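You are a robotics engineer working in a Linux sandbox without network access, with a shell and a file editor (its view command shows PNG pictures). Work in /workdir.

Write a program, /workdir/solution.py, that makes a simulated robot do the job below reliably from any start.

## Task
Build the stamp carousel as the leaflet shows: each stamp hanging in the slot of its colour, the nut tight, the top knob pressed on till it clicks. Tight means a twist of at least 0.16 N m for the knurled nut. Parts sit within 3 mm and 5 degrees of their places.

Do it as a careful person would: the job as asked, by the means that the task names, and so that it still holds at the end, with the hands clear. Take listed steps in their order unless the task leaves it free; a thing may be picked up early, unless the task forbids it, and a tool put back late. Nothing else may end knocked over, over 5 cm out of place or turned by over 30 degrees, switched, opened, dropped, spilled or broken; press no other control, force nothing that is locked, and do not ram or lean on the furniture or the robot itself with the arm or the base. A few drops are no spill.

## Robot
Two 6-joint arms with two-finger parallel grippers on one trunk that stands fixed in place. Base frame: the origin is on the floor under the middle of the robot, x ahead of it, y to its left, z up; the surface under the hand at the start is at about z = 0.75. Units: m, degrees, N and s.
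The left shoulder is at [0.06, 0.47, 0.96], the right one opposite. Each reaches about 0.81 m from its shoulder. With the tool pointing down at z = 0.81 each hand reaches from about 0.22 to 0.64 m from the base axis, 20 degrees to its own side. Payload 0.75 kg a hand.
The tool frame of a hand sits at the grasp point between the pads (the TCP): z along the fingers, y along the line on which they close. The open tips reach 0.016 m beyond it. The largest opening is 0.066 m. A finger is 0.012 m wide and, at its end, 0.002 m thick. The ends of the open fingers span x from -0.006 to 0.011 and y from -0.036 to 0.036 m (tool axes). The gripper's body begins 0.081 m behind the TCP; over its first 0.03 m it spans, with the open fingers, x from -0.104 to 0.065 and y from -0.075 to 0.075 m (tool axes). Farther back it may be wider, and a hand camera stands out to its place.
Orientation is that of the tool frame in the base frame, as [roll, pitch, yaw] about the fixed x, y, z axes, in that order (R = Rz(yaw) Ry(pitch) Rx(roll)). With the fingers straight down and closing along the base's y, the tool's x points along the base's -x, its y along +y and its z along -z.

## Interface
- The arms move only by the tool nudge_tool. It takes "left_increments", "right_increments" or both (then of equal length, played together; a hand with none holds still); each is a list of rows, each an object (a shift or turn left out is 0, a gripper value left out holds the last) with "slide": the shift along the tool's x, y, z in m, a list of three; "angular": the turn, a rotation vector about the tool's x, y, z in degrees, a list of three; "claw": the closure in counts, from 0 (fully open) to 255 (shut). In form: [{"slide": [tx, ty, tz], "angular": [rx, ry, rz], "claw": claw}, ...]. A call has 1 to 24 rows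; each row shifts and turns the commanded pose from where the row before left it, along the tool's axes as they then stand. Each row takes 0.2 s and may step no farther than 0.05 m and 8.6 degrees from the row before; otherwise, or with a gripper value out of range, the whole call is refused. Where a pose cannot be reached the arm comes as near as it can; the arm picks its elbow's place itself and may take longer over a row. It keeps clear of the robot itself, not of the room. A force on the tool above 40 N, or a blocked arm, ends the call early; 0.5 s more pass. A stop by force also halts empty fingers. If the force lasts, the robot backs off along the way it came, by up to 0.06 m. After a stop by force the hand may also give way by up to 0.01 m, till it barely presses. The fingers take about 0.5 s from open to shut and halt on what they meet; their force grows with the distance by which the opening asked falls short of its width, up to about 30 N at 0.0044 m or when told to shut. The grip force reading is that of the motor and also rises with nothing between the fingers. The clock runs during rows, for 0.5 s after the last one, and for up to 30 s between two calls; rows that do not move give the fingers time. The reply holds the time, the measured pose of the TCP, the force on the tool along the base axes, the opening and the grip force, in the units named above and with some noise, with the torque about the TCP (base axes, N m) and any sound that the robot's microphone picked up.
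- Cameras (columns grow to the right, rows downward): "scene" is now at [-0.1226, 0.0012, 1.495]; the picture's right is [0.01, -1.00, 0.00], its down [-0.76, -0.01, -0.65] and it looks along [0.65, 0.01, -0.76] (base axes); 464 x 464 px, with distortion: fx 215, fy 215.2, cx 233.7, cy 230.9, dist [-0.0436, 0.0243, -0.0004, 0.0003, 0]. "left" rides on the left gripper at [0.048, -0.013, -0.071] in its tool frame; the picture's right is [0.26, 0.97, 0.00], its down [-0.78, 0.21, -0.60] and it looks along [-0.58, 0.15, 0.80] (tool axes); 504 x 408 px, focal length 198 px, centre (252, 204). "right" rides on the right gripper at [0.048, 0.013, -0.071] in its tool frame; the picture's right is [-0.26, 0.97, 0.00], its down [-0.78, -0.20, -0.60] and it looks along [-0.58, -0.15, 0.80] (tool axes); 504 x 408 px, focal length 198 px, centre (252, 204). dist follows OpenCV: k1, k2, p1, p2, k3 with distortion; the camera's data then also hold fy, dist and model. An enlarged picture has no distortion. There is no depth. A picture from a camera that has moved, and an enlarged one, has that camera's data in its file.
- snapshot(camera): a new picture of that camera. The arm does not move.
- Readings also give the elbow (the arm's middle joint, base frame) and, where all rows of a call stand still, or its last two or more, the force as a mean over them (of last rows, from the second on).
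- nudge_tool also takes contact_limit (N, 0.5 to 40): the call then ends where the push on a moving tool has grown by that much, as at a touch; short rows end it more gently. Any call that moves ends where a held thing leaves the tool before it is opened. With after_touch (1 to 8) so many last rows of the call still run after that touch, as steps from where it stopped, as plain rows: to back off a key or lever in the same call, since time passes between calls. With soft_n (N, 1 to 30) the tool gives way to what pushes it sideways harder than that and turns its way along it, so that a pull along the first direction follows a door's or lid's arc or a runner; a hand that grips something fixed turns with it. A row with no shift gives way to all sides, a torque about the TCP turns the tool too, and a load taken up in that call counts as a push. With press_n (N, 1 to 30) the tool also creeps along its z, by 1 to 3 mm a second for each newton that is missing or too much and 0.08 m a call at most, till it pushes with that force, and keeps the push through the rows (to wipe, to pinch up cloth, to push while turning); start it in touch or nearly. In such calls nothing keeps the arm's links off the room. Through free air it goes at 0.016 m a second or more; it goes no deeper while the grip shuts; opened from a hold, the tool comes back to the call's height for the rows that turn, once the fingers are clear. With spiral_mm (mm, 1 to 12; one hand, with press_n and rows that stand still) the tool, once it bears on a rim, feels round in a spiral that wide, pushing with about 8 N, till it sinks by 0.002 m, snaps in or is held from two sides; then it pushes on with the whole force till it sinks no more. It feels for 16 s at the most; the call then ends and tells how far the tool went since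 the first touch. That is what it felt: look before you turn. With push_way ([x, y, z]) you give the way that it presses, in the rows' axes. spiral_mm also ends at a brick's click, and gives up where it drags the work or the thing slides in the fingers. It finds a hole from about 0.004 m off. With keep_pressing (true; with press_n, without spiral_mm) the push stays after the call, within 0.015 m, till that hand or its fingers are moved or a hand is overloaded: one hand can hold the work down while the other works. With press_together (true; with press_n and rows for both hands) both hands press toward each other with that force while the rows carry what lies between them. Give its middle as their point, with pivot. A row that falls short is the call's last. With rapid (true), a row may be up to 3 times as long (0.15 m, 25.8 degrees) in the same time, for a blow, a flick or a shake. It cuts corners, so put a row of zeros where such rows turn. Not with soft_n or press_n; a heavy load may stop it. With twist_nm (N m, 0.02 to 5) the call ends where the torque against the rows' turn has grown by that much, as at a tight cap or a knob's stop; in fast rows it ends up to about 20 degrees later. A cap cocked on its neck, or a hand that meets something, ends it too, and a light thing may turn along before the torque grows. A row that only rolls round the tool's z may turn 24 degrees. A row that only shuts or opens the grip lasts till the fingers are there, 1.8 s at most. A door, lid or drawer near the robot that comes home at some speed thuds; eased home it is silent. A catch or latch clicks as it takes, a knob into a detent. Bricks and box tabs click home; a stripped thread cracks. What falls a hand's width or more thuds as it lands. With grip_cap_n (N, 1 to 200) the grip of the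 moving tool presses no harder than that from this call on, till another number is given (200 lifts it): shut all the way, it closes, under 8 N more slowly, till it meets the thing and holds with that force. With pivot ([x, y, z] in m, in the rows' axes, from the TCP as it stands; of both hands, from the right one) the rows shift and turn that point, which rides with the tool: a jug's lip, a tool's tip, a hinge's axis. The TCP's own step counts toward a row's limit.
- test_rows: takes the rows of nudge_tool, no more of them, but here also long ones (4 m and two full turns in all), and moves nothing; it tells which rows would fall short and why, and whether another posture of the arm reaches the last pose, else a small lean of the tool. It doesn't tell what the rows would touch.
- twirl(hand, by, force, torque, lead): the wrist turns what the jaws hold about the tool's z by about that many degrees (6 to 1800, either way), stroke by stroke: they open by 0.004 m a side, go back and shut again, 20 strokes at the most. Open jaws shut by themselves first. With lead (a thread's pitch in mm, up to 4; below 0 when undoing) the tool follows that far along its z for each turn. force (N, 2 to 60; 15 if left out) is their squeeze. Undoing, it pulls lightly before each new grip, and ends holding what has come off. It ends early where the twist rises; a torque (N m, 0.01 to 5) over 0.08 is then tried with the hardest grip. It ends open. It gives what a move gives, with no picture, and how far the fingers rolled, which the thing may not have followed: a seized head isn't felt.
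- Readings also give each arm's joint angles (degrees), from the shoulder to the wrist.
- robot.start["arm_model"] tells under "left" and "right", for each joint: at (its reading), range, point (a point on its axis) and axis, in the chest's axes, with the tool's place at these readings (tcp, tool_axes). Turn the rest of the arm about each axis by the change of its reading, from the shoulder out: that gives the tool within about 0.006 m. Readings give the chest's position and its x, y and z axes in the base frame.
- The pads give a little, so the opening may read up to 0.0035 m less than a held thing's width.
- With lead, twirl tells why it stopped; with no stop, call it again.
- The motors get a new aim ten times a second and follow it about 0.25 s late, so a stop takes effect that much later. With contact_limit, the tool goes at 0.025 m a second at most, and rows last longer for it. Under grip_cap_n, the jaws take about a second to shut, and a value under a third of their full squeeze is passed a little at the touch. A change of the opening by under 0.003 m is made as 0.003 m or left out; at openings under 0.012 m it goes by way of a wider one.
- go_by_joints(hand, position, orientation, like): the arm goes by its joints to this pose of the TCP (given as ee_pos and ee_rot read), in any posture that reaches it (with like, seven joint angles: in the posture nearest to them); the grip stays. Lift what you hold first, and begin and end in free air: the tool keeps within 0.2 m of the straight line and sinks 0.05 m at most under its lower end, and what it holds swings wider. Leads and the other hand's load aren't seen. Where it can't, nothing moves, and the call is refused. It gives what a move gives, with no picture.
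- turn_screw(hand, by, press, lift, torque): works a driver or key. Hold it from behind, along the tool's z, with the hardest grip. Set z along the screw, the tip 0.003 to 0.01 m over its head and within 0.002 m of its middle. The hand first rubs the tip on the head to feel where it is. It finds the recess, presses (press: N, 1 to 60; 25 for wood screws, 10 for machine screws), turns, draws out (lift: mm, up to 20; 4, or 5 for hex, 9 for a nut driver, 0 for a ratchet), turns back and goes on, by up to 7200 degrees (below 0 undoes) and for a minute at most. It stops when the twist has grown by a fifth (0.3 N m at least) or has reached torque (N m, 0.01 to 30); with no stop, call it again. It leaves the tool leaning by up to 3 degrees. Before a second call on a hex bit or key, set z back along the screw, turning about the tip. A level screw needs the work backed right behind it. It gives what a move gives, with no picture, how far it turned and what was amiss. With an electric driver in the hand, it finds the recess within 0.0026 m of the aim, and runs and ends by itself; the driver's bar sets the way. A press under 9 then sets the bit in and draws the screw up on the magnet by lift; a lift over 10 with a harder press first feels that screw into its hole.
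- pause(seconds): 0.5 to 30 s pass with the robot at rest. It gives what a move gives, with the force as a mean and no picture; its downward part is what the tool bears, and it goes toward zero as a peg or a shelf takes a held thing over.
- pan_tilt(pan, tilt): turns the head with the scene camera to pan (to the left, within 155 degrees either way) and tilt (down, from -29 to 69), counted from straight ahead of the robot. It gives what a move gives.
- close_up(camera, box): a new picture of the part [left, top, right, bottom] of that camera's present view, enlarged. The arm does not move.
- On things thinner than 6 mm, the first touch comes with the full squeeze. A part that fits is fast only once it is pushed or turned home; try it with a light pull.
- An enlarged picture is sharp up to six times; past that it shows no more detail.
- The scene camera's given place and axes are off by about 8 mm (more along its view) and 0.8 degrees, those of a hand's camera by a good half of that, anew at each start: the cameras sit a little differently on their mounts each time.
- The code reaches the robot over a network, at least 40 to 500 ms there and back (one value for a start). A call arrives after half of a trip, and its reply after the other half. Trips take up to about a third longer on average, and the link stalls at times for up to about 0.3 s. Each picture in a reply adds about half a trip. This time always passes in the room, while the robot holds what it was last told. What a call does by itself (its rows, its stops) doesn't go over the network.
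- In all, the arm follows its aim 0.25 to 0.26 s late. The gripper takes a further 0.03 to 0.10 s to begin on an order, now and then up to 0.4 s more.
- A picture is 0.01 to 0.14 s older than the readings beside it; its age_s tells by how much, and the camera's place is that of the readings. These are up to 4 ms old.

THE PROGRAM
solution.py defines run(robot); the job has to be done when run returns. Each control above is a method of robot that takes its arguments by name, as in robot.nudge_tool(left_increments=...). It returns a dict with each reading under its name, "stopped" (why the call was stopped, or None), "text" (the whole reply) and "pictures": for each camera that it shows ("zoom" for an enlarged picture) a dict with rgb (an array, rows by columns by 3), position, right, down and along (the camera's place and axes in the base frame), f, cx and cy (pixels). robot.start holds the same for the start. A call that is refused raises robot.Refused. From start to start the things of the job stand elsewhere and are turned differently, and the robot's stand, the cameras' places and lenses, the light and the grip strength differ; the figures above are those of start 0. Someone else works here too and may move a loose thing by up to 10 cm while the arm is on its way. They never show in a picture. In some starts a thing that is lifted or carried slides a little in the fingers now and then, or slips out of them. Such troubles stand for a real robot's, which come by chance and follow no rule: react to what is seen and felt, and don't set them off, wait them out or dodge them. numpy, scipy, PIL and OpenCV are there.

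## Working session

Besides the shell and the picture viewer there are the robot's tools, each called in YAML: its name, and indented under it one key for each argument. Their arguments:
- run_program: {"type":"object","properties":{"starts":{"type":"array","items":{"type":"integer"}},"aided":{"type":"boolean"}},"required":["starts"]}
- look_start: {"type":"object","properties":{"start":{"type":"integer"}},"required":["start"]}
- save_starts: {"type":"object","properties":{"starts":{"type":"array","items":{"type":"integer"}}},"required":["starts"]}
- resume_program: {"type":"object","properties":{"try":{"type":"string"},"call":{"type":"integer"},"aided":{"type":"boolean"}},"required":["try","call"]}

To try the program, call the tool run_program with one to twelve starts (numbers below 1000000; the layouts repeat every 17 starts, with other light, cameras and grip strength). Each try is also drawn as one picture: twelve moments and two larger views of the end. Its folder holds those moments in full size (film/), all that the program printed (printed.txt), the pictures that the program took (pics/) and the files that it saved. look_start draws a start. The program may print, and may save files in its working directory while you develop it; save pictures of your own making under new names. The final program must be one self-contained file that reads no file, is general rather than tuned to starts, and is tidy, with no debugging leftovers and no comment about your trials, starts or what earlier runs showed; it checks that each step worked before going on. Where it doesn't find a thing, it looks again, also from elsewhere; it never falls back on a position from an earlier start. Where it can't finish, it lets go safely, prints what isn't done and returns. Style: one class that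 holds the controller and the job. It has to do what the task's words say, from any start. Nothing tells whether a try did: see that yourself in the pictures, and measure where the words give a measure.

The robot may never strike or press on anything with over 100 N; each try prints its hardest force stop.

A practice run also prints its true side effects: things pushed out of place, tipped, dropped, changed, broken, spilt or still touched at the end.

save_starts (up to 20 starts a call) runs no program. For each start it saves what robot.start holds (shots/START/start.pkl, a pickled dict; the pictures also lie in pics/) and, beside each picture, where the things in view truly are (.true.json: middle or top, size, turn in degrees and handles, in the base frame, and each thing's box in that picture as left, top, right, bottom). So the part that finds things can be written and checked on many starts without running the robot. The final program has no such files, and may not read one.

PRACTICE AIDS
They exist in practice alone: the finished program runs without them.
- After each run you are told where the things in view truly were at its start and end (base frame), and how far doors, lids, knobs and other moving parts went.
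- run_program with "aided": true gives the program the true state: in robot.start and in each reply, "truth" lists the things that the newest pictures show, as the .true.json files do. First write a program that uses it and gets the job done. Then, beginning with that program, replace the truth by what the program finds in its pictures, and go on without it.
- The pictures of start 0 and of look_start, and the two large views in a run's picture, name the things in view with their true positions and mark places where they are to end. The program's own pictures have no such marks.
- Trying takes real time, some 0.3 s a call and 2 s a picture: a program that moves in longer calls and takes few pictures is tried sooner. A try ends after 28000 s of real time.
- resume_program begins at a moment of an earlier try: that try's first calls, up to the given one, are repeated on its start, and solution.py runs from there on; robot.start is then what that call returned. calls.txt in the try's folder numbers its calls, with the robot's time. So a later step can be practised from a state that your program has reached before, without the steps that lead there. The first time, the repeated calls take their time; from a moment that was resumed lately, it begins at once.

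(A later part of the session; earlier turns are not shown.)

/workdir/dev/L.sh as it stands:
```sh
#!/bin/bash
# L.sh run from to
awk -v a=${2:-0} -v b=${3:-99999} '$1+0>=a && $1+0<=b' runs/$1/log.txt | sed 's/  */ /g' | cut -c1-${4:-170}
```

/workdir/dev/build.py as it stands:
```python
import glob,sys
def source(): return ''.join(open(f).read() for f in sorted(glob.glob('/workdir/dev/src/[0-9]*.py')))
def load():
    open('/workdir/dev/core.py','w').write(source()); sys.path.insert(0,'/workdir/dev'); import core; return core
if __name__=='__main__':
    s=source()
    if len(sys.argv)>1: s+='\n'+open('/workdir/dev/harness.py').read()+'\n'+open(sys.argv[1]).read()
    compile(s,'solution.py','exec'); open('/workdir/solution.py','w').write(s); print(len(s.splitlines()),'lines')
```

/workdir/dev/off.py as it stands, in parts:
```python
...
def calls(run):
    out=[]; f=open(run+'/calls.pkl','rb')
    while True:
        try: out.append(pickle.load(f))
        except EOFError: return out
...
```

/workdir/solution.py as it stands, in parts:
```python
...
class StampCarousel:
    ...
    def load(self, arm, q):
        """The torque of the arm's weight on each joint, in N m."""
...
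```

```bash
cd /workdir; dev/L.sh 033_start3 950 1350 130 | grep -v -E " move | settle " | awk '/twist/{printf "%s/%s ",$3,$5; next}{print}' | cut -c1-220 | head -90
```

```text
952 on_post washer 1.2 q0.79 [ 0.7 -0.3]
952 SAVE before tighten nut t=1982 cpu=169
952 >find_tip left 9
957 confirm foot NONE
957 TROUBLE the post is not where it was | tighten:1609 thread:1588 bring:1570 find_tip:1526
957 >recover
958 >foot_stays
959 <foot_stays True
959 >find_tip left 9
964 confirm foot q0.47 [ 0. 0.3 -0.8] [-0. 0.] yaw 0.0
964 <find_tip [539.7 130. 927.1]
964 >shift_aside nut left 9
964 >free_spot nut 0.04
966 <free_spot [407.7 -30. 752. ]
966 PICK right nut 0 [ 554.8 -347.6 749. ]
970 confirm nut q0.90 [ 0.2 -0.2 -0.3] [0. 0.] yaw 0.0
972 confirm nut q0.90 [-0.1 0.5 -0.4] [0. 0.] yaw 0.0
977 hold right nut q0.87 w28.5 [ 2.4 -0.1 21.7] d [ 0.4 -0.1 0. ] [-0.1 0.2 -0. ]
977 >put_down right [407.7 -30. ]
979 hold right nut q0.77 w28.5 [ 2.3 -0.1 21.9] d [-0. 0. 0.2] [ 0.1 -0.2 0. ]
983 PICK left nut 9 [409.3 -28.9 755. ]
989 confirm nut q0.87 [-1.2 -0.3 -0.9] [ 0. -0.] yaw 0.0
994 hold left nut q0.78 w28.8 [ 2.8 0.4 25.1] d [-1.8 0.4 1.3] [-0. -0.5 0. ]
994 >enter left [539.7 130. 927.1] 0.007
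995 >foot_stays
996 <foot_stays True
997 hold left nut q0.72 w28.8 [ 2.7 0.5 25.1] d [-0.1 0. 0.1] [-0. 1.2 0. ]
1006 hold left nut q0.71 w28.8 [ 1.3 0.4 27. ] d [-1.5 -0. 1.9] [-0.1 -3. 0. ]
1013 on_post nut 8.4 q0.82 [ 0.7 -0.3]
1016 confirm nut q0.83 [ 0.5 0.5 -0.6] [ 0.7 -0.3] yaw 0.0
0.04/19 0.04/19 0.05/-7 0.05/-7 0.06/-34 0.06/-34 0.02/-50 0.02/-50 1032 confirm nut q0.75 [-1.9 1.1 -0.4] [ 0.7 -0.3] yaw 0.0
0.09/20 0.09/20 0.03/-8 0.03/-8 0.03/-34 0.03/-34 0.14/-50 0.14/-50 1046 confirm nut q0.71 [-0.4 0.1 -0. ] [ 0.7 -0.3] yaw 0.0
-0.00/19 -0.00/19 0.06/-7 0.06/-7 0.09/-34 0.09/-34 0.08/-50 0.08/-50 1059 confirm nut q0.72 [-0.7 -0.2 0.1] [ 0.7 -0.3] yaw 0.0
0.05/19 0.05/19 0.10/-7 0.10/-7 0.03/-34 0.03/-34 0.01/-50 0.01/-50 1069 confirm nut q0.72 [-2.6 1.2 0. ] [ 0.7 -0.3] yaw 0.0
-0.06/19 -0.06/19 0.03/-8 0.03/-8 0.08/-34 0.08/-34 0.06/-50 0.06/-50 1084 confirm nut q0.72 [-1. -0.4 -0.1] [ 0.7 -0.3] yaw 0.0
-0.07/19 -0.07/19 0.09/-7 0.09/-7 0.04/-34 0.04/-34 0.04/-50 0.04/-50 1100 confirm nut q0.70 [-0.7 0.2 0. ] [ 0.7 -0.3] yaw 0.0
0.09/20 0.09/20 0.08/-8 0.08/-8 0.06/-34 0.06/-34 0.07/-50 0.07/-50 1116 confirm nut q0.68 [-2.5 1. -0. ] [ 0.7 -0.3] yaw 0.0
0.06/19 0.06/19 0.03/-8 0.03/-8 0.05/-34 0.05/-34 0.02/-50 0.02/-50 1132 confirm nut q0.69 [-1. -0.1 -0. ] [ 0.7 -0.3] yaw 0.0
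0.08/19 0.08/19 0.04/-8 0.04/-8 0.06/-35 0.06/-35 0.06/-50 0.06/-50 1147 confirm nut q0.71 [-1.1 -0.2 -0. ] [ 0.7 -0.3] yaw 0.0
-0.01/19 -0.01/19 0.06/-8 0.06/-8 0.06/-34 0.06/-34 0.09/-50 0.09/-50 1161 confirm nut q0.72 [-1.6 -0.2 0.1] [ 0.7 -0.3] yaw 0.0
0.07/20 0.07/20 0.09/-7 0.09/-7 0.04/-34 0.04/-34 0.06/-50 0.06/-50 1177 confirm nut q0.70 [-2.9 -0. 0.1] [ 0.7 -0.3] yaw 0.0
0.03/19 0.03/19 0.01/-8 0.01/-8 0.02/-35 0.02/-35 0.08/-50 0.08/-50 1188 confirm nut q0.74 [-1.5 1.4 0.2] [ 0.7 -0.3] yaw 0.0
0.01/19 0.01/19 0.09/-8 0.09/-8 0.01/-35 0.01/-35 0.03/-50 0.03/-50 1198 confirm nut q0.71 [-1.6 0. 0. ] [ 0.7 -0.3] yaw 0.0
0.05/20 0.05/20 0.04/-8 0.04/-8 -0.01/-35 -0.01/-35 0.03/-51 0.03/-51 1214 confirm nut q0.69 [-1.7 1.4 0. ] [ 0.7 -0.3] yaw 0.0
0.00/20 0.00/20 0.06/-7 0.06/-7 -0.01/-35 -0.01/-35 -0.03/-51 -0.03/-51 1225 confirm nut q0.75 [-0.7 1.1 -0. ] [ 0.7 -0.3] yaw 0.0
0.04/20 0.04/20 0.05/-8 0.05/-8 0.10/-35 0.10/-35 -0.00/-51 -0.00/-51 1236 confirm nut q0.69 [-1.1 -0.1 -0.1] [ 0.7 -0.3] yaw 0.0
-0.04/19 -0.04/19 0.04/-8 0.04/-8 0.03/-35 0.03/-35 0.02/-51 0.02/-51 1248 confirm nut q0.77 [-0.2 0.4 0.2] [ 0.7 -0.3] yaw 0.0
0.03/20 0.03/20 0.07/-8 0.07/-8 0.06/-35 0.06/-35 0.04/-51 0.04/-51 1264 confirm nut q0.69 [-1.5 1. 0.1] [ 0.7 -0.3] yaw 0.0
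0.14/20 0.14/20 0.10/12 0.10/12 0.07/-15 0.07/-15 0.04/-42 0.04/-42 0.06/-51 0.06/-51 1276 confirm nut q0.76 [-0.6 0.1 -0.1] [ 0.7 -0.3] yaw 0.0
-0.01/19 -0.01/19 0.07/-8 0.07/-8 0.10/-35 0.10/-35 0.01/-51 0.01/-51 1286 confirm nut q0.75 [-1.2 0.7 -0.2] [ 0.7 -0.3] yaw 0.0
0.01/19 0.01/19 0.03/-7 0.03/-7 -0.00/-35 -0.00/-35 0.06/-51 0.06/-51 1300 confirm nut q0.69 [-1.1 0.6 0.2] [ 0.7 -0.3] yaw 0.0
0.03/20 0.03/20 0.03/-8 0.03/-8 0.07/-35 0.07/-35 0.05/-51 0.05/-51 1312 confirm nut q0.74 [-0.7 -0.1 0. ] [ 0.7 -0.3] yaw 0.0
-0.03/20 -0.03/20 0.05/-8 0.05/-8 0.05/-35 0.05/-35 0.02/-51 0.02/-51 1322 confirm nut q0.70 [-1.7 0.3 -0.1] [ 0.7 -0.3] yaw 0.0
0.02/19 0.02/19 0.08/-8 0.08/-8 0.11/-35 0.11/-35 0.17/-50 0.17/-50 1338 confirm nut q0.73 [-0.2 0.1 0.2] [ 0.7 -0.3] yaw 0.0
0.34/21 0.34/21 0.37/13 0.37/13 1348 SAVE before press_on knob t=2738 cpu=179
1348 >find_tip left 10
```

```bash
cd /workdir; grep -l twist_nm dev/*.py runs/*/solution.py; grep -n -i "twist" runs/021_start33/log.txt | tail -30 | cut -c1-150; dev/L.sh 033_start3 1322 1348 150 | grep -v twist; python3 - <<'E'
import sys; sys.path.insert(0,'dev')
from off import *
f=open('runs/033_start3/calls.pkl','rb'); i=-1
while True:
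    try: n,kw,r=pickle.load(f)
    except EOFError: break
    i+=1
    if 1300<=i<=1348 and 'left_ee_pos' in r and n=='nudge_tool': print(i,len(kw['left_increments']),r['left_ee_pos'],r['left_ee_rot'],r['left_ft_force'],r['left_torque'],r['left_width'],r['left_joint angles'][3:])
    if i==1339:
        for t in r.get('truth',[]):
            if 'stamp' not in t['name']: print(t)
E
```

```text
1322 confirm nut q0.70 [-1.7 0.3 -0.1] [ 0.7 -0.3] yaw 0.0
1329 settle [ 0.9 -0.5 2.3] -> [ 0. -0.3 -1. ] 6
1338 confirm nut q0.73 [-0.2 0.1 0.2] [ 0.7 -0.3] yaw 0.0
1342 settle [ 1.3 -0.7 3.1] -> [-0.4 0.4 -1.4] 3
1348 move [509.7 139.4 933.4] [0.3 0.3 2.1] F [ 1.2 -1.7 -7.2]
1348 SAVE before press_on knob t=2738 cpu=179
1348 >find_tip left 10
1301 3 [0.5173, 0.1325, 0.9267] [-178.3, 11.0, -173.4] [19.7, -16.3, 1.5] [0.3, 0.23, 0.06] 0.0443 [55.6, -6.7, 75.6, 46.2]
1302 4 [0.5182, 0.1318, 0.9293] [-178.0, 11.2, -173.4] [-9.9, 9.7, -5.1] [-0.33, -0.2, -0.01] 0.0443 [55.2, -6.7, 75.7, 46.2]
1303 4 [0.5179, 0.1323, 0.9297] [-178.1, 11.1, -173.4] [-8.5, 5.7, -4.2] [-0.27, -0.21, 0.02] 0.0443 [55.2, -6.7, 75.9, 46.2]
1304 2 [0.5179, 0.1325, 0.9297] [-178.1, 11.1, -173.4] [2.4, -3.1, -0.3] [0.05, 0.04, 0.03] 0.0282 [55.1, -6.7, 75.9, 46.2]
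1305 10 [0.5176, 0.1322, 0.9304] [-178.6, 12.1, 162.1] [19.6, -16.2, 3.5] [0.3, 0.26, 0.07] 0.0282 [59.4, -2.8, 71.3, 19.9]
1306 10 [0.5174, 0.1317, 0.9304] [-179.8, 12.4, 136.9] [11.0, -10.1, 3.8] [0.27, 0.31, 0.03] 0.0282 [59.9, 1.9, 70.6, -7.7]
1307 10 [0.5172, 0.1314, 0.93] [178.9, 12.2, 111.8] [-10.0, 5.1, 4.0] [-0.07, 0.01, 0.06] 0.0282 [57.8, 6.0, 73.1, -34.9]
1308 7 [0.5169, 0.1314, 0.9298] [178.1, 11.8, 96.5] [-18.5, 8.7, 1.8] [-0.05, -0.22, 0.09] 0.0282 [55.3, 8.0, 75.9, -50.9]
1309 2 [0.5169, 0.1313, 0.9301] [178.2, 11.9, 96.7] [16.6, -9.8, 3.2] [0.17, 0.3, -0.1] 0.0282 [55.3, 8.0, 75.9, -50.7]
1310 2 [0.5165, 0.1315, 0.9294] [178.2, 11.8, 96.7] [14.6, -8.6, 1.6] [0.08, 0.19, 0.0] 0.0443 [55.4, 8.0, 75.9, -50.7]
1311 15 [0.5183, 0.1325, 0.9293] [-178.2, 11.0, -173.7] [-16.4, 14.1, -3.5] [-0.32, -0.25, -0.1] 0.0443 [55.1, -6.6, 75.9, 45.8]
1313 3 [0.5175, 0.1323, 0.928] [-178.3, 10.9, -173.8] [18.4, -14.1, 0.9] [0.06, 0.23, 0.01] 0.0443 [55.3, -6.7, 75.9, 45.9]
1314 2 [0.517, 0.1322, 0.9276] [-178.3, 10.9, -173.8] [-1.4, 0.9, -4.0] [-0.28, -0.35, -0.05] 0.0282 [55.6, -6.6, 75.7, 45.9]
1315 10 [0.5163, 0.1319, 0.9277] [-178.7, 11.7, 161.7] [19.8, -16.0, 2.8] [0.47, 0.11, 0.05] 0.0282 [59.5, -2.7, 71.4, 19.5]
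1316 10 [0.5154, 0.132, 0.9281] [-179.9, 12.1, 136.7] [-10.7, 5.8, 0.3] [-0.23, -0.36, 0.07] 0.0282 [60.7, 1.8, 70.3, -7.8]
1317 10 [0.5156, 0.1318, 0.9276] [179.1, 11.7, 111.5] [-19.4, 11.3, 1.2] [-0.19, -0.4, 0.11] 0.0282 [58.0, 6.0, 73.3, -35.1]
1318 7 [0.5151, 0.1318, 0.9273] [178.4, 11.5, 96.3] [-20.8, 10.4, -0.2] [0.0, -0.39, 0.1] 0.0282 [55.7, 7.9, 75.9, -51.0]
1319 2 [0.5151, 0.1317, 0.9276] [178.5, 11.5, 96.3] [7.7, -6.0, 0.2] [0.06, -0.14, 0.07] 0.0282 [55.6, 7.9, 76.0, -51.0]
1320 2 [0.5151, 0.1318, 0.9277] [178.5, 11.5, 96.3] [6.8, -4.6, -0.2] [-0.02, 0.01, 0.03] 0.0443 [55.6, 7.9, 76.0, -51.0]
1321 15 [0.5171, 0.1321, 0.9293] [-178.2, 11.2, -173.6] [-17.4, 14.2, -3.9] [-0.31, -0.21, -0.09] 0.0443 [55.6, -6.8, 75.6, 46.1]
1323 3 [0.5148, 0.1332, 0.9259] [-178.3, 10.7, -173.7] [20.1, -16.5, 1.8] [0.3, 0.2, 0.01] 0.0443 [56.5, -6.6, 75.3, 46.1]
1324 4 [0.516, 0.1321, 0.9307] [-178.1, 11.1, -173.6] [-4.8, 5.2, -6.0] [-0.29, -0.25, -0.04] 0.0443 [55.8, -6.6, 75.7, 46.1]
1325 4 [0.5146, 0.1333, 0.9264] [-178.4, 10.8, -173.7] [16.9, -12.7, 0.9] [0.13, 0.33, 0.09] 0.0443 [56.5, -6.6, 75.3, 46.1]
1326 4 [0.5166, 0.1317, 0.9298] [-177.9, 11.2, -173.6] [-8.5, 6.8, 0.5] [-0.08, 0.0, -0.01] 0.0443 [56.0, -6.6, 75.3, 46.1]
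1327 4 [0.5148, 0.1335, 0.9251] [-178.3, 10.9, -173.7] [20.9, -15.6, 0.2] [0.19, 0.31, 0.04] 0.0443 [56.9, -6.7, 74.9, 46.1]
1328 4 [0.5164, 0.1322, 0.929] [-178.0, 11.2, -173.6] [-14.8, 13.5, -3.4] [-0.22, -0.19, -0.01] 0.0443 [56.3, -6.7, 75.1, 46.1]
1329 4 [0.5155, 0.133, 0.9292] [-178.2, 11.0, -173.6] [11.6, -9.4, -1.3] [-0.26, -0.22, -0.04] 0.0443 [56.2, -6.7, 75.5, 46.1]
1330 2 [0.5151, 0.1325, 0.929] [-178.2, 11.1, -173.7] [16.6, -13.8, -0.6] [0.07, 0.14, -0.02] 0.0282 [56.5, -6.8, 75.2, 46.1]
1331 10 [0.5149, 0.1322, 0.9293] [-178.6, 12.0, 161.5] [19.5, -16.3, 3.8] [0.32, 0.06, 0.08] 0.0282 [60.4, -2.7, 70.8, 19.4]
1332 10 [0.5148, 0.1319, 0.9294] [-179.7, 12.4, 136.6] [-0.5, -0.9, 0.4] [-0.07, 0.02, 0.07] 0.0282 [61.0, 1.9, 70.1, -7.9]
1333 10 [0.5147, 0.1317, 0.929] [178.7, 12.1, 111.8] [-16.7, 8.7, 1.5] [-0.24, -0.24, 0.13] 0.0282 [59.0, 5.8, 72.4, -34.7]
1334 7 [0.5146, 0.1317, 0.9288] [178.2, 11.9, 97.0] [-14.1, 6.9, 1.5] [-0.07, -0.33, 0.23] 0.0282 [56.6, 8.0, 75.1, -50.4]
1335 2 [0.5148, 0.1318, 0.9293] [178.2, 11.9, 97.0] [9.5, -6.4, 1.3] [0.0, -0.05, 0.04] 0.0282 [56.6, 8.0, 75.1, -50.4]
1336 2 [0.5147, 0.1319, 0.9293] [178.2, 11.9, 97.4] [11.0, -6.8, 1.4] [0.06, 0.19, -0.08] 0.0443 [56.6, 8.0, 75.1, -50.0]
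1337 15 [0.5153, 0.1325, 0.9295] [-178.0, 11.1, -173.5] [-16.0, 14.2, -2.3] [-0.26, -0.17, -0.03] 0.0443 [56.3, -6.7, 75.2, 46.3]
1339 3 [0.5141, 0.1335, 0.9249] [-178.3, 10.8, -173.6] [-12.5, 10.2, -2.4] [-0.24, -0.27, -0.06] 0.0443 [57.1, -6.7, 74.9, 46.3]
{'name': 'carousel foot', 'centre': [0.515, 0.137, 0.839], 'size': [0.122, 0.122, 0.178], 'yaw': 155.0, 'tilt': 0, 'foot_top_z': [0.75, 0.928]}
{'name': 'short sleeve', 'centre': [0.516, 0.136, 0.786], 'size': [0.018, 0.018, 0.037], 'yaw': -25.0, 'tilt': 0, 'foot_top_z': [0.768, 0.805]}
{'name': 'large slotted disc', 'centre': [0.516, 0.137, 0.814], 'size': [0.149, 0.152, 0.019], 'yaw': -87.0, 'tilt': 0, 'foot_top_z': [0.805, 0.824]}
{'name': 'long sleeve', 'centre': [0.515, 0.136, 0.849], 'size': [0.018, 0.018, 0.051], 'yaw': -105.0, 'tilt': 0, 'foot_top_z': [0.824, 0.875]}
{'name': 'small slotted disc', 'centre': [0.515, 0.136, 0.884], 'size': [0.119, 0.121, 0.019], 'yaw': 150.0, 'tilt': 0, 'foot_top_z': [0.875, 0.894]}
1340 4 [0.5163, 0.1316, 0.9299] [-178.0, 11.2, -173.5] [-14.9, 12.1, -3.4] [-0.18, -0.16, -0.01] 0.0443 [55.9, -6.7, 75.4, 46.3]
1341 4 [0.5142, 0.1335, 0.9256] [-178.3, 10.9, -173.6] [17.9, -14.8, -0.1] [0.13, 0.32, 0.04] 0.0443 [57.2, -6.7, 74.8, 46.3]
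1342 4 [0.5156, 0.1325, 0.9295] [-178.0, 11.2, -173.5] [-13.8, 11.4, -2.5] [-0.03, -0.01, 0.01] 0.0443 [56.5, -6.7, 75.1, 46.3]
1343 2 [0.5161, 0.1326, 0.9295] [-178.2, 11.0, -173.4] [-14.3, 10.9, -0.6] [-0.22, -0.29, -0.03] 0.0282 [55.8, -6.7, 75.7, 46.3]
1344 10 [0.5135, 0.1329, 0.93] [-178.4, 11.7, 162.9] [15.9, -15.1, 5.7] [0.41, 0.28, 0.39] 0.0285 [60.5, -2.7, 71.1, 20.9]
1345 5 [0.5147, 0.1331, 0.9296] [-178.5, 12.0, 156.1] [15.5, -13.7, 3.6] [0.19, 0.01, 0.4] 0.0288 [60.9, -1.3, 70.4, 13.1]
1346 2 [0.5146, 0.1331, 0.9296] [-178.5, 12.0, 156.0] [5.6, -4.1, 1.6] [0.18, 0.27, 0.05] 0.0288 [60.9, -1.3, 70.4, 13.1]
1347 2 [0.5146, 0.1331, 0.9296] [-178.5, 12.0, 156.0] [6.7, -4.4, 0.8] [0.18, 0.33, -0.02] 0.0437 [61.0, -1.3, 70.4, 13.1]
1348 7 [0.5144, 0.1328, 0.9575] [-178.4, 11.7, 156.1] [1.2, -1.7, -7.2] [-0.16, -0.32, 0.06] 0.0437 [56.4, -1.1, 75.6, 13.0]
```

```bash
cd /workdir; ls dev/src; wc -l dev/src/*; ls runs | tail -20; free -m; nproc
```

```text
00_head.py
10_kin.py
20_motion.py
30_vision.py
40_calib.py
50_survey.py
60_handle.py
70_job.py
   111 dev/src/00_head.py
    98 dev/src/10_kin.py
   270 dev/src/20_motion.py
   352 dev/src/30_vision.py
    92 dev/src/40_calib.py
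   282 dev/src/50_survey.py
   274 dev/src/60_handle.py
   386 dev/src/70_job.py
  1865 total
026_start27
026_start33
027_start33
028_start33
029_start33
030_start33
031_start33
032_start33
033_start0
033_start1
033_start10
033_start11
033_start2
033_start3
033_start4
033_start5
033_start6
033_start7
033_start8
033_start9
               total        used        free      shared  buff/cache   available
Mem:            3984         357        3409          13         446        3627
Swap:              0           0           0
2
```

```bash
cd /workdir; cat dev/src/00_head* dev/src/10_kin* dev/src/20_motion*
```

```text
"""Builds the stamp carousel with two soft arms, guided by their cameras.

The cameras and arms are calibrated against the parts first. Every part is then
found by fitting its outline to the pictures, picked up, checked in the hand,
put in its place and checked there.
"""
from types import SimpleNamespace as Record

import cv2
import numpy as np
from scipy.optimize import linear_sum_assignment
from scipy.spatial.transform import Rotation

MM = 1e-3
DEG = np.pi / 180
UP = np.array([0.0, 0.0, 1.0])


class StampCarousel:
    """The controller of the robot and the job."""

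    DESK = 0.750
    TRAY = 0.755
    RIM = 0.765
    ABOVE_PARTS = 0.805
    ABOVE_CLUTTER = 0.845
    OPENING = 0.066
    PLAY = 0.014
    EASY_TILT = 28
    HAND = 0.2
    STRETCH = 0.592
    FOLDED = 0.21
    STRAIGHT_ELBOW = 24 * DEG
    STRAIGHT_WRIST = 28 * DEG
    STIFFNESS = np.array([43, 265, 227, 10, 37, 10])
    # Round parts in mm: the convex bodies that they are turned from, and circles on these, all as (radius, height).
    CAP = [(11, -17.8), (11, -2.1), (10.7, -1.05), (9.95, -0.3), (8.9, 0)]
    HUB = [(15, 6), (15, 19.6)]
    PARTS = {
        "stamp": ([[(12.6, 0), (14, 2), (14, 10.4), (13.6, 11.4), (12.8, 11.9)], [(4.25, 16), (4.25, 34)],
                   [(radius, height + 52) for radius, height in CAP]], [(5.3, 52)]),
        "cap": ([CAP], [(6.5, 0)]),
        "dot": ([], [(7, 0)]),
        "short sleeve": ([[(9, 0), (9, 36)]], [(4.6, 36), (4.6, 0)]),
        "long sleeve": ([[(9, 0), (9, 50)]], [(4.6, 50), (4.6, 0)]),
        "washer": ([[(12, 0), (12, 8.6)]], [(4.6, 8.6)]),
        "nut": ([[(14.8, 4), (14.8, 14)], [(7, 0), (7, 4)]], [(4.5, 13.8), (4.3, 0)]),
        "knob": ([[(8, 0), (12, 4), (13, 15), (11, 22), (5.8, 25.4), (0.5, 26)]], [(4.3, 0)]),
        "foot": ([[(61, 0), (61, 7.5)], [(4, 18), (4, 177.7)]], []),
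        "post": ([[(4, -40), (4, -0.3)]], []),
        "large disc": ([HUB], [(4.5, 19.6)]),
        "small disc": ([HUB], [(4.5, 19.6)]),
        "large disc rim": ([HUB], [(4.5, 19.6), (75, 6)]),
        "small disc rim": ([HUB], [(4.5, 19.6), (60, 6)]),
    }
    # The circle (radius, height) on which a part shows its colour.
    PAINT = {"stamp": (8.3, 52), "cap": (8.3, 0), "dot": (3.5, 0), "short sleeve": (7, 36), "long sleeve": (7, 50),
             "washer": (8.3, 8.6), "nut": (10, 14), "knob": (8, 23)}
    # A usual reading of the white of a stamp's label, and colours in per cent of it.
    WHITE = np.array([190, 188, 180])
    COLOURS = {
        "red": (70, 25, 23), "orange": (91, 55, 28), "yellow": (93, 81, 26), "green": (29, 53, 31),
        "blue": (24, 36, 69), "purple": (45, 32, 62), "pink": (88, 58, 71), "teal": (23, 56, 58),
        "white": (92, 92, 92), "brown": (42, 30, 24), "gray": (53, 55, 57), "black": (22, 22, 23),
        "short sleeve": (65, 66, 70), "long sleeve": (65, 66, 70), "washer": (100, 100, 100),
        "nut": (58, 46, 20), "knob": (22, 22, 24),
    }
    # The width at which a part is held and how far the fingertips go below its top, in mm.
    GRIPS = {"stamp": (22, 14), "short sleeve": (18, 16), "long sleeve": (18, 18), "washer": (24, 6.5),
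             "nut": (29.5, 9.5), "knob": (26, 19), "large disc": (30, 11.5), "small disc": (30, 11.5)}
    # Leans in degrees at which a part that is not upright comes to rest.
    FALLEN = {"stamp": (94, 180), "short sleeve": (90,), "long sleeve": (90,), "nut": (180,), "knob": (90, 150)}
    STACK = ("short sleeve", "large disc", "long sleeve", "small disc", "washer", "nut", "knob")
    # Radii in mm of a disc's rim, of the seats in its slots and of the ring of dots, the dots' own
    # radius, and the slots' colours, anticlockwise from above.
    DISCS = {
        "large disc": Record(rim=75, seat=60, ring=39.5, dot=7.4,
                             colours=("red", "orange", "yellow", "green", "blue", "purple")),
        "small disc": Record(rim=60, seat=45, ring=26, dot=6.5,
                             colours=("pink", "teal", "white", "brown", "gray", "black")),
    }
    PITCH = 1.25
    THREAD = 10
    TIGHT = 0.19
    LIFT = 5.5 * MM
    TIPS = 18.5
    DOME = 18
    PLATE = 6
    SHOULDER = 34
    SLOT = 5.2
    # A finger as half spaces (normal in the tool's axes, bound in mm), y counted from its inner face.
    FINGER = np.array([(0, -1, 0, -0.3), (0, 0, 1, 18.5), (1, 0, 0.36, 16), (-1, 0, 0.36, 12), (0, 1, 0.27, 8),
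                       (0, 0, -1, 55)])

    def __init__(self, robot):
        self.robot = robot
        self.troubles = (RuntimeError, ValueError, LookupError, cv2.error, robot.Refused)
        self.state = robot.start
        self.things = {}
        self.shapes = {kind: self.make_shape(kind) for kind in self.PARTS}
        self.head = Record(name="scene", errors=np.zeros(6),
                           spread=np.r_[[10 * MM] * 3, [1 * DEG] * 3])
        self.head.lens = self.make_view(self.head, robot.start["pictures"]["scene"])
        self.arms = [self.make_arm(name) for name in ("left", "right")]
        self.left, self.right = self.arms
        self.survey = []
        self.failed_grasps = []
        self.clicked = False
        self.stock = None
        self.back = 0.5
        self.done = 0

    # ------------------------------------------------------------------ kinematics

    @staticmethod
    def spin(vector):
        return cv2.Rodrigues(np.asarray(vector, float))[0]

    @staticmethod
    def angle_of(matrix):
        return cv2.Rodrigues(np.ascontiguousarray(matrix))[0].ravel()

    @staticmethod
    def unit(vectors):
        return vectors / np.maximum(np.linalg.norm(vectors, axis=-1, keepdims=True), 1e-12)

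    @staticmethod
    def frame(columns):
        u, _, vt = np.linalg.svd(np.array(columns, float).T)
        return u @ vt

    @staticmethod
    def cross(a, b):
        first, second = [1, 2, 0], [2, 0, 1]
        return a[..., first] * b[..., second] - a[..., second] * b[..., first]

    def make_arm(self, name):
        start = self.robot.start
        model, chest = start["arm_model"][name], np.array(start["chest position"])
        joints = [0, 1, 3, 4, 5, 6]
        arm = Record(
            name=name, joints=joints, held=None, command=None,
            zero=np.radians(model["at"])[joints], limits=np.radians(model["range"])[joints],
            points=np.array(model["point"])[joints] + chest, axes=self.unit(np.array(model["axis"])[joints]),
            tcp=np.array(model["tcp"]) + chest, tool=self.frame(model["tool_axes"]),
            # Joint offsets, bending of three joints under their load, shift and turn of the camera.
            errors=np.zeros(15),
            spread=np.r_[[2 * DEG] * 6, [0.1 * DEG, 0.2 * DEG, 1 * DEG], [4 * MM] * 3, [0.5 * DEG] * 3])
        arm.shoulder = arm.points[1]
        self.read(arm)
        position, rotation = self.reading(arm)
        picture = start["pictures"][name]
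        arm.mount = (rotation.T @ (picture["position"] - position),
                     rotation.T @ self.frame([picture[key] for key in ("right", "down", "along")]))
        arm.lens = self.make_view(arm, picture)
        return arm

    def chain(self, arm, q):
        """The tool's pose at these joint angles, with each joint's axis and a point on it."""
        rotation, shift = np.eye(3), np.zeros(3)
        axes, points = np.empty((6, 3)), np.empty((6, 3))
        for j in range(6):
            axes[j], points[j] = rotation @ arm.axes[j], rotation @ arm.points[j] + shift
            rotation = rotation @ self.spin(arm.axes[j] * (q[j] - arm.zero[j]))
            shift = points[j] - rotation @ arm.points[j]
        return rotation @ arm.tcp + shift, rotation @ arm.tool, axes, points

    def jacobian(self, point, axes, points):
        return np.vstack([self.cross(axes, point - points).T, axes.T])

    def load(self, arm, q):
        """The torque of the arm's weight on each joint, in N m."""
        _, rotation, axes, points = self.chain(arm, q)
        weights = np.array([7.85, 7.36, 8.34])
        centres = np.array([0.3 * points[1] + 0.7 * points[2], (points[2] + points[4]) / 2,
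                            points[4] + 0.08 * rotation[:, 2]])
        torque = np.zeros(6)
        for first, j in enumerate((1, 2, 4)):
            lever = weights[first:] @ (centres[first:] - points[j])
            torque[j] = lever[0] * axes[j, 1] - lever[1] * axes[j, 0]
        return torque

    def bend(self, arm, q):
        """How far each link truly lies from its motor's reading."""
        offset = arm.errors[:6].copy()
        offset[[1, 2, 4]] += arm.errors[6:9] * self.load(arm, q)[[1, 2, 4]]
        return offset

    def tool(self, arm, q=None):
        """The calibrated pose of the tool."""
        q = arm.q if q is None else q
        return self.chain(arm, q + self.bend(arm, q))[:2]

    def reading(self, arm):
        return (np.array(self.state[arm.name + "_ee_pos"]),
                Rotation.from_euler("xyz", self.state[arm.name + "_ee_rot"], degrees=True).as_matrix())

    def joints_at(self, arm, position, rotation, near):
        """Joint angles close to near that match a pose of the readings."""
        now, turned, axes, points = self.chain(arm, near)
        weight = np.repeat([1 / (0.1 * MM), 1 / (0.04 * DEG)], 3)
        system = self.jacobian(now, axes, points) * weight[:, None]
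        miss = np.r_[position - now, self.angle_of(rotation @ turned.T)] * weight
        return near + np.linalg.solve(system.T @ system + np.eye(6) / (0.15 * DEG) ** 2, system.T @ miss)

    def read(self, arm):
        coarse = np.radians(self.state[arm.name + "_joint angles"])[arm.joints]
        arm.q = self.joints_at(arm, *self.reading(arm), coarse)
        arm.width = self.state[arm.name + "_width"]

    # ------------------------------------------------------------------ motion

    def call(self, control, **arguments):
        self.state = getattr(self.robot, control)(**arguments)
        self.clicked |= any(sound in str(self.state.get("heard")) for sound in ("snap", "click"))
        for arm in self.arms:
            self.read(arm)
            if arm.held:
                position, rotation = self.tool(arm)
                arm.held.thing.position = position + rotation @ arm.held.point
                arm.held.thing.rotation = rotation @ arm.held.rotation
        return self.state

    @staticmethod
    def bare(tilt, reach=0.0):
        """The hold of an empty hand: a point on the tool's axis, and up in the tool's axes at this tilt."""
        return Record(point=np.array([0, 0, reach]), up=-np.array([np.sin(tilt * DEG), 0, np.cos(tilt * DEG)]))

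    def pose(self, arm, point, hold, turn=0.0):
        """The pose that has the hold upright at the point, the tool facing away from the shoulder but for turn."""
        side = self.unit(np.array([0, 1.0, 0]) - hold.up[1] * hold.up)
        bearing = np.arctan2(*(point - arm.shoulder)[1::-1]) + turn * DEG
        rotation = self.spin(UP * bearing) @ np.array([self.cross(side, hold.up), side, hold.up])
        return Record(point=np.array(point, float), rotation=rotation, local=hold.point)

    def stretch(self, arm, pose):
        """How far the wrist is from the shoulder in this pose."""
        return np.linalg.norm(pose.point - pose.rotation @ (pose.local + UP * self.HAND) - arm.shoulder)

    def within_reach(self, arm, pose, slack=5 * MM):
        """The pose, drawn toward the shoulder as far as is needed to reach it."""
        wrist = pose.point - pose.rotation @ (pose.local + UP * self.HAND) - arm.shoulder
        beyond = np.hypot(*wrist[:2]) - np.sqrt(max((self.STRETCH + slack - 1e-6) ** 2 - wrist[2] ** 2, 0))
        return Record(point=pose.point - max(beyond, 0) * self.unit(wrist * [1, 1, 0]),
                      rotation=pose.rotation, local=pose.local)

    def solve(self, arm, pose, q):
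        """Joint readings for a pose. Its turn about the vertical gives way to keep the forearm's roll small."""
        weight = 1 / np.array([0.1 * MM] * 3 + [0.1 * DEG, 0.1 * DEG, 8 * DEG])
        roll = np.eye(6)[3] / (20 * DEG) ** 2
        for _ in range(15):
            true = q + self.bend(arm, q)
            position, rotation, axes, points = self.chain(arm, true)
            point = position + rotation @ pose.local
            lean = self.cross(rotation @ pose.rotation[2], UP)
            miss = np.r_[pose.point - point, lean[:2], self.angle_of(pose.rotation @ rotation.T)[2]] * weight
            system = self.jacobian(point, axes, points) * weight[:, None]
            step = np.linalg.solve(system.T @ system + np.diag(roll + 1), system.T @ miss - roll * true)
            q = np.clip(q + step * min(1, 0.3 / np.abs(step).max()), *arm.limits.T)
            q[2] = max(q[2], self.STRAIGHT_ELBOW)
            if np.abs(step).max() < 0.03 * DEG:
                break
        return q

    def comfortable(self, arm, pose):
        """Whether the arm reaches the pose with neither its elbow nor its wrist close to straight."""
        if self.stretch(arm, pose) > self.STRETCH:
            return False
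        bearing = np.arctan2(*(pose.point - arm.shoulder)[1::-1])
        q = self.solve(arm, pose, np.radians([0, 20, 90, 0, 70, 0]) + np.eye(6)[0] * self.heading(arm, bearing))
        inside = np.all(np.abs(q - arm.limits.mean(axis=1)) < np.ptp(arm.limits, axis=1) / 2 - 3 * DEG)
        return inside and q[4] > self.STRAIGHT_WRIST and abs(q[3]) < 55 * DEG and q[1] > -50 * DEG

    def heading(self, arm, bearing):
        """The first joint's reading that points the arm this way."""
        return arm.zero[0] + (bearing - np.arctan2(*(arm.tcp - arm.shoulder)[1::-1])) * np.sign(arm.axes[0, 2])

    def present(self, arm, local):
        position, rotation = self.tool(arm)
        return Record(point=position + rotation @ local, rotation=rotation, local=local)

    def between(self, arm, first, last, pace):
        """Poses from after the first to the last, at most pace apart, on an arc about the shoulder."""
        ends, turns = [], []
        for pose in (first, last):
            x, y, z = pose.point - arm.shoulder
            ends.append(np.array([np.arctan2(y, x), np.hypot(x, y), z]))
            turns.append(self.spin(-UP * ends[-1][0]) @ pose.rotation)
        swing = self.angle_of(turns[1] @ turns[0].T)
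        count = int(max(np.linalg.norm(last.point - first.point) / pace,
                        (np.linalg.norm(swing) + abs(ends[1][0] - ends[0][0])) / (pace * 200 * DEG))) + 1
        poses = []
        for share in np.arange(1, count + 1) / count:
            bearing, radius, z = ends[0] + share * (ends[1] - ends[0])
            poses.append(self.within_reach(arm, Record(
                point=arm.shoulder + [radius * np.cos(bearing), radius * np.sin(bearing), z],
                rotation=self.spin(UP * bearing) @ self.spin(share * swing) @ turns[0], local=last.local)))
        return poses

    def lead(self, arm, q, way):
        """The command that brings the joints to q against their sag and, going this way, their friction."""
        load = self.load(arm, q)
        sag = np.array([0, -0.12 - 0.17 * load[1], -0.1 * load[2], 0, -0.35 * load[4], 0])
        friction = np.array([0.11, 0.43 + 0.087 * abs(load[1]), 0.41, 0.1, 0.13, 0.1])
        return q + (sag + friction * way) * DEG

    def send(self, arm, commands, rest=2, **options):
        """Plays joint commands as rows, rounded as the robot rounds them so that its commanded pose stays known."""
        rows, ends = [], []
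        position, rotation = arm.command
        for q in commands:
            goal, turned = self.chain(arm, q)[:2]
            count = int(max(np.linalg.norm(goal - position) / 0.048,
                            np.linalg.norm(self.angle_of(rotation.T @ turned)) / (8.3 * DEG))) + 1
            for left in range(count, 0, -1):
                slide = np.round(rotation.T @ (goal - position) / left, 4)
                angular = np.round(self.angle_of(rotation.T @ turned) / DEG / left, 2)
                rows.append({"slide": slide.tolist(), "angular": angular.tolist()})
                position, rotation = position + rotation @ slide, rotation @ self.spin(angular * DEG)
                ends.append((position, rotation))
        rows += [{"slide": [0, 0, 0]}] * rest
        ends += [(position, rotation)] * rest
        for first in range(0, len(rows), 24):
            reply = self.call("nudge_tool", **{arm.name + "_increments": rows[first:first + 24]}, **options)
            arm.command = ends[:first + 24][-1]
            if reply["stopped"] or "out of reach" in reply["text"]:
                self.anchor(arm)
                raise RuntimeError(f"the {arm.name} arm stopped: {reply['stopped'] or 'out of reach'}")

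    def follow(self, arm, poses, rest=2, push=0.0, **options):
        """Moves through the poses, taking up each joint's friction as it changes its way and pushing down with push N."""
        q, held_at, commands = arm.q, arm.q, []
        for pose in poses:
            pose = self.within_reach(arm, pose, 6 * MM)
            q = self.solve(arm, pose, q)
            position, rotation = self.tool(arm, q)
            if np.linalg.norm(position + rotation @ pose.local - pose.point) > 8 * MM:
                raise RuntimeError(f"the {arm.name} arm cannot take a pose")
            way = np.clip((q - held_at) / (0.05 * DEG), -1, 1)
            give = -push * self.jacobian(pose.point, *self.chain(arm, q + self.bend(arm, q))[2:])[2] / self.STIFFNESS
            if not commands and len(poses) > 1:
                commands.append(self.lead(arm, arm.q, 0.9 * way) + give)
            held_at = np.where(np.abs(way) == 1, q, held_at)
            commands.append(self.lead(arm, q, way) + give)
        self.send(arm, commands, rest, **options)

    def miss(self, arm, pose):
        return pose.point - self.present(arm, pose.local).point

    def settle(self, arm, pose, tolerance):
        """Corrects the pose until it is met within the tolerance, in mm sideways and in height."""
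        extra = np.zeros(3)
        for _ in range(6):
            miss = self.miss(arm, pose)
            if np.hypot(*miss[:2]) < tolerance[0] * MM and abs(miss[2]) < tolerance[1] * MM:
                return
            if np.linalg.norm(miss) > 9 * MM:
                raise RuntimeError(f"the {arm.name} arm does not get to its place")
            extra = 0.7 * extra + 0.4 * np.clip(miss, -3 * MM, 3 * MM)
            self.follow(arm, [self.shifted(pose, extra)], rest=3)

    def move(self, arm, pose, pace=0.008, tolerance=None, **options):
        """Goes straight to a pose nearby, pace metres a row."""
        self.follow(arm, self.between(arm, self.present(arm, pose.local), pose, pace), **options)
        if tolerance:
            self.settle(arm, pose, tolerance)

    @staticmethod
    def shifted(pose, shift):
        return Record(point=pose.point + shift, rotation=pose.rotation, local=pose.local)

    def anchor(self, arm):
        """Gives the arm a known commanded pose where it stands."""
        for q in (self.lead(arm, arm.q, 0), arm.q):
            position, rotation = self.chain(arm, q)[:2]
            position, angles = position.round(4), Rotation.from_matrix(rotation).as_euler("xyz", degrees=True).round(1)
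            arm.command = position, Rotation.from_euler("xyz", angles, degrees=True).as_matrix()
            try:
                self.call("go_by_joints", hand=arm.name, position=position.tolist(), orientation=angles.tolist(),
                          like=np.degrees(np.insert(q, 2, 0)).tolist())
                return
            except self.robot.Refused:
                continue

    def open_to(self, arm, width):
        """Sets the opening of the fingers; 0 shuts them with their full force."""
        claw = 255 if width == 0 else int(np.clip(252 * (1 - width / self.OPENING), 0, 252))
        reply = self.call("nudge_tool", **{arm.name + "_increments": [{"claw": claw}, {"claw": claw}]})
        if reply["stopped"]:
            self.anchor(arm)

    # ------------------------------------------------------------------ keeping clear

    def hull(self, arm, width):
        """Points on the gripper, in the tool's axes."""
        x, y, z = arm.mount[0] + arm.errors[-6:-3]
        boxes = [((-27, 30), (-75, 75), (-115, -81)), ((-25, 25), (-30, 30), (-165, -115)),
                 ((-104, -55), (-22, 22), (-142, -100)), ((-55, -25), (-15, 15), (-135, -108)),
                 ((x / MM - 10, x / MM + 19), (y / MM - 13, y / MM + 13), (z / MM - 25, z / MM + 7))]
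        for side in (-1, 1):
            for level in (self.TIPS, 8, 0, -10, -20, -30, -40, -50, -65):
                depth = max(level, -50)
                boxes.append(((-11.5 + 0.36 * depth, 15.5 - 0.36 * depth),
                              sorted(side * (width / 2 / MM + np.array([0, 7 - 0.27 * depth]))), (level, level)))
        points = [np.stack(np.meshgrid(*(np.linspace(low, high, int((high - low + 13) / 14) + 1) for low, high in box)),
                           axis=-1).reshape(-1, 3) for box in boxes]
        return np.vstack(points) * MM

    def obstacles(self, skip=()):
        """Upright cylinders (x, y, radius, top) around all parts that no hand holds."""
        cylinders = [np.zeros(4)]
        for name, thing in self.things.items():
            if name not in skip and thing.place not in ("hand", "lost"):
                axis = thing.rotation[:, 2]
                lean = np.hypot(*axis[:2])
                for radius, bottom, top in self.shapes[thing.kind].bulk:
                    middle, half = thing.position + axis * (bottom + top) / 2, (top - bottom) / 2
                    cylinders.append([*middle[:2], radius + half * lean, middle[2] + half * abs(axis[2]) + radius * lean])
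        return np.array(cylinders)

    def clearance(self, poses, points, cylinders, floor=0.0):
        """The least distance between points of the tool, in any of these poses, and the cylinders or the floor.

        The gripper's housing also has to clear whatever stands behind the trays.
        """
        least, housing = 1.0, points[:, 2] < -0.098
        for pose in poses:
            world = pose.point + (points - pose.local) @ pose.rotation.T
            near = cylinders[np.hypot(*(cylinders[:, :2] - pose.point[:2]).T) < cylinders[:, 2] + 0.3]
            aside = np.hypot(world[:, :1] - near[:, 0], world[:, 1:2] - near[:, 1]) - near[:, 2]
            above = world[:, 2:] - near[:, 3]
            gaps = np.hypot(np.maximum(aside, 0), np.maximum(above, 0)) + np.minimum(np.maximum(aside, above), 0)
            clutter = np.maximum(self.back - world[housing, 0], world[housing, 2] - self.ABOVE_CLUTTER)
            least = min(least, gaps.min(initial=1.0), world[:, 2].min() - floor, clutter.min(initial=1.0))
        return least

    def skin(self, kind):
        """Points on the top and bottom faces of the cylinders around a part, in its own axes."""
        return np.vstack([self.circle(radius, height, 8 * MM)[0] for outer, *heights in self.shapes[kind].bulk
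                          for radius in np.arange(outer, 0, -10 * MM) for height in heights])

    def carried(self, arm):
        """Points on the gripper and on what it holds."""
        points, held = self.hull(arm, arm.width), arm.held
        return np.vstack([points, held.point + self.skin(held.thing.kind) @ held.rotation.T]) if held else points

    def travel(self, arm, goal, margin=0.014, parking=False):
        """Goes to a pose anywhere: up, across and down, no higher than is needed to keep clear of the parts."""
        if not parking:
            self.park(self.other(arm))
        start = self.present(arm, goal.local)
        points, cylinders = self.carried(arm), self.obstacles()
        ends = min(self.clearance([start, goal], points, cylinders) - 2 * MM, margin)
        best = None
        for height in np.arange(max(start.point[2], goal.point[2]), 1.15, 0.015).tolist() or [1.15]:
            tops = [self.within_reach(arm, Record(point=np.r_[pose.point[:2], height], rotation=pose.rotation,
                                                  local=goal.local)) for pose in (start, goal)]
            across = self.between(arm, *tops, 0.012)
            room = min(self.clearance(across, points, cylinders, self.ABOVE_PARTS) - margin,
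                       self.clearance(self.between(arm, tops[1], goal, 0.012), points, cylinders) - ends)
            if best is None or room > best[0] + MM:
                best = room, tops
            if room >= 0:
                break
        first, second = best[1]
        poses = []
        for origin, target, pace in ((start, first, 0.022), (first, second, 0.032), (second, goal, 0.02)):
            if np.linalg.norm(target.point - origin.point) > MM or target is second:
                poses += self.between(arm, origin, target, pace) + [target]
        self.follow(arm, poses[:-1])

    def park(self, arm):
        """Moves the hand beside its shoulder, out of the way of the other hand and of the scene camera."""
        spot = arm.shoulder + [0.24, 0.1 * arm.shoulder[1], 0.06]
        if np.linalg.norm(self.tool(arm)[0] - spot) > 0.03:
            self.travel(arm, self.pose(arm, spot, self.bare(0)), margin=0.03, parking=True)

    def other(self, arm):
        return self.right if arm is self.left else self.left
```

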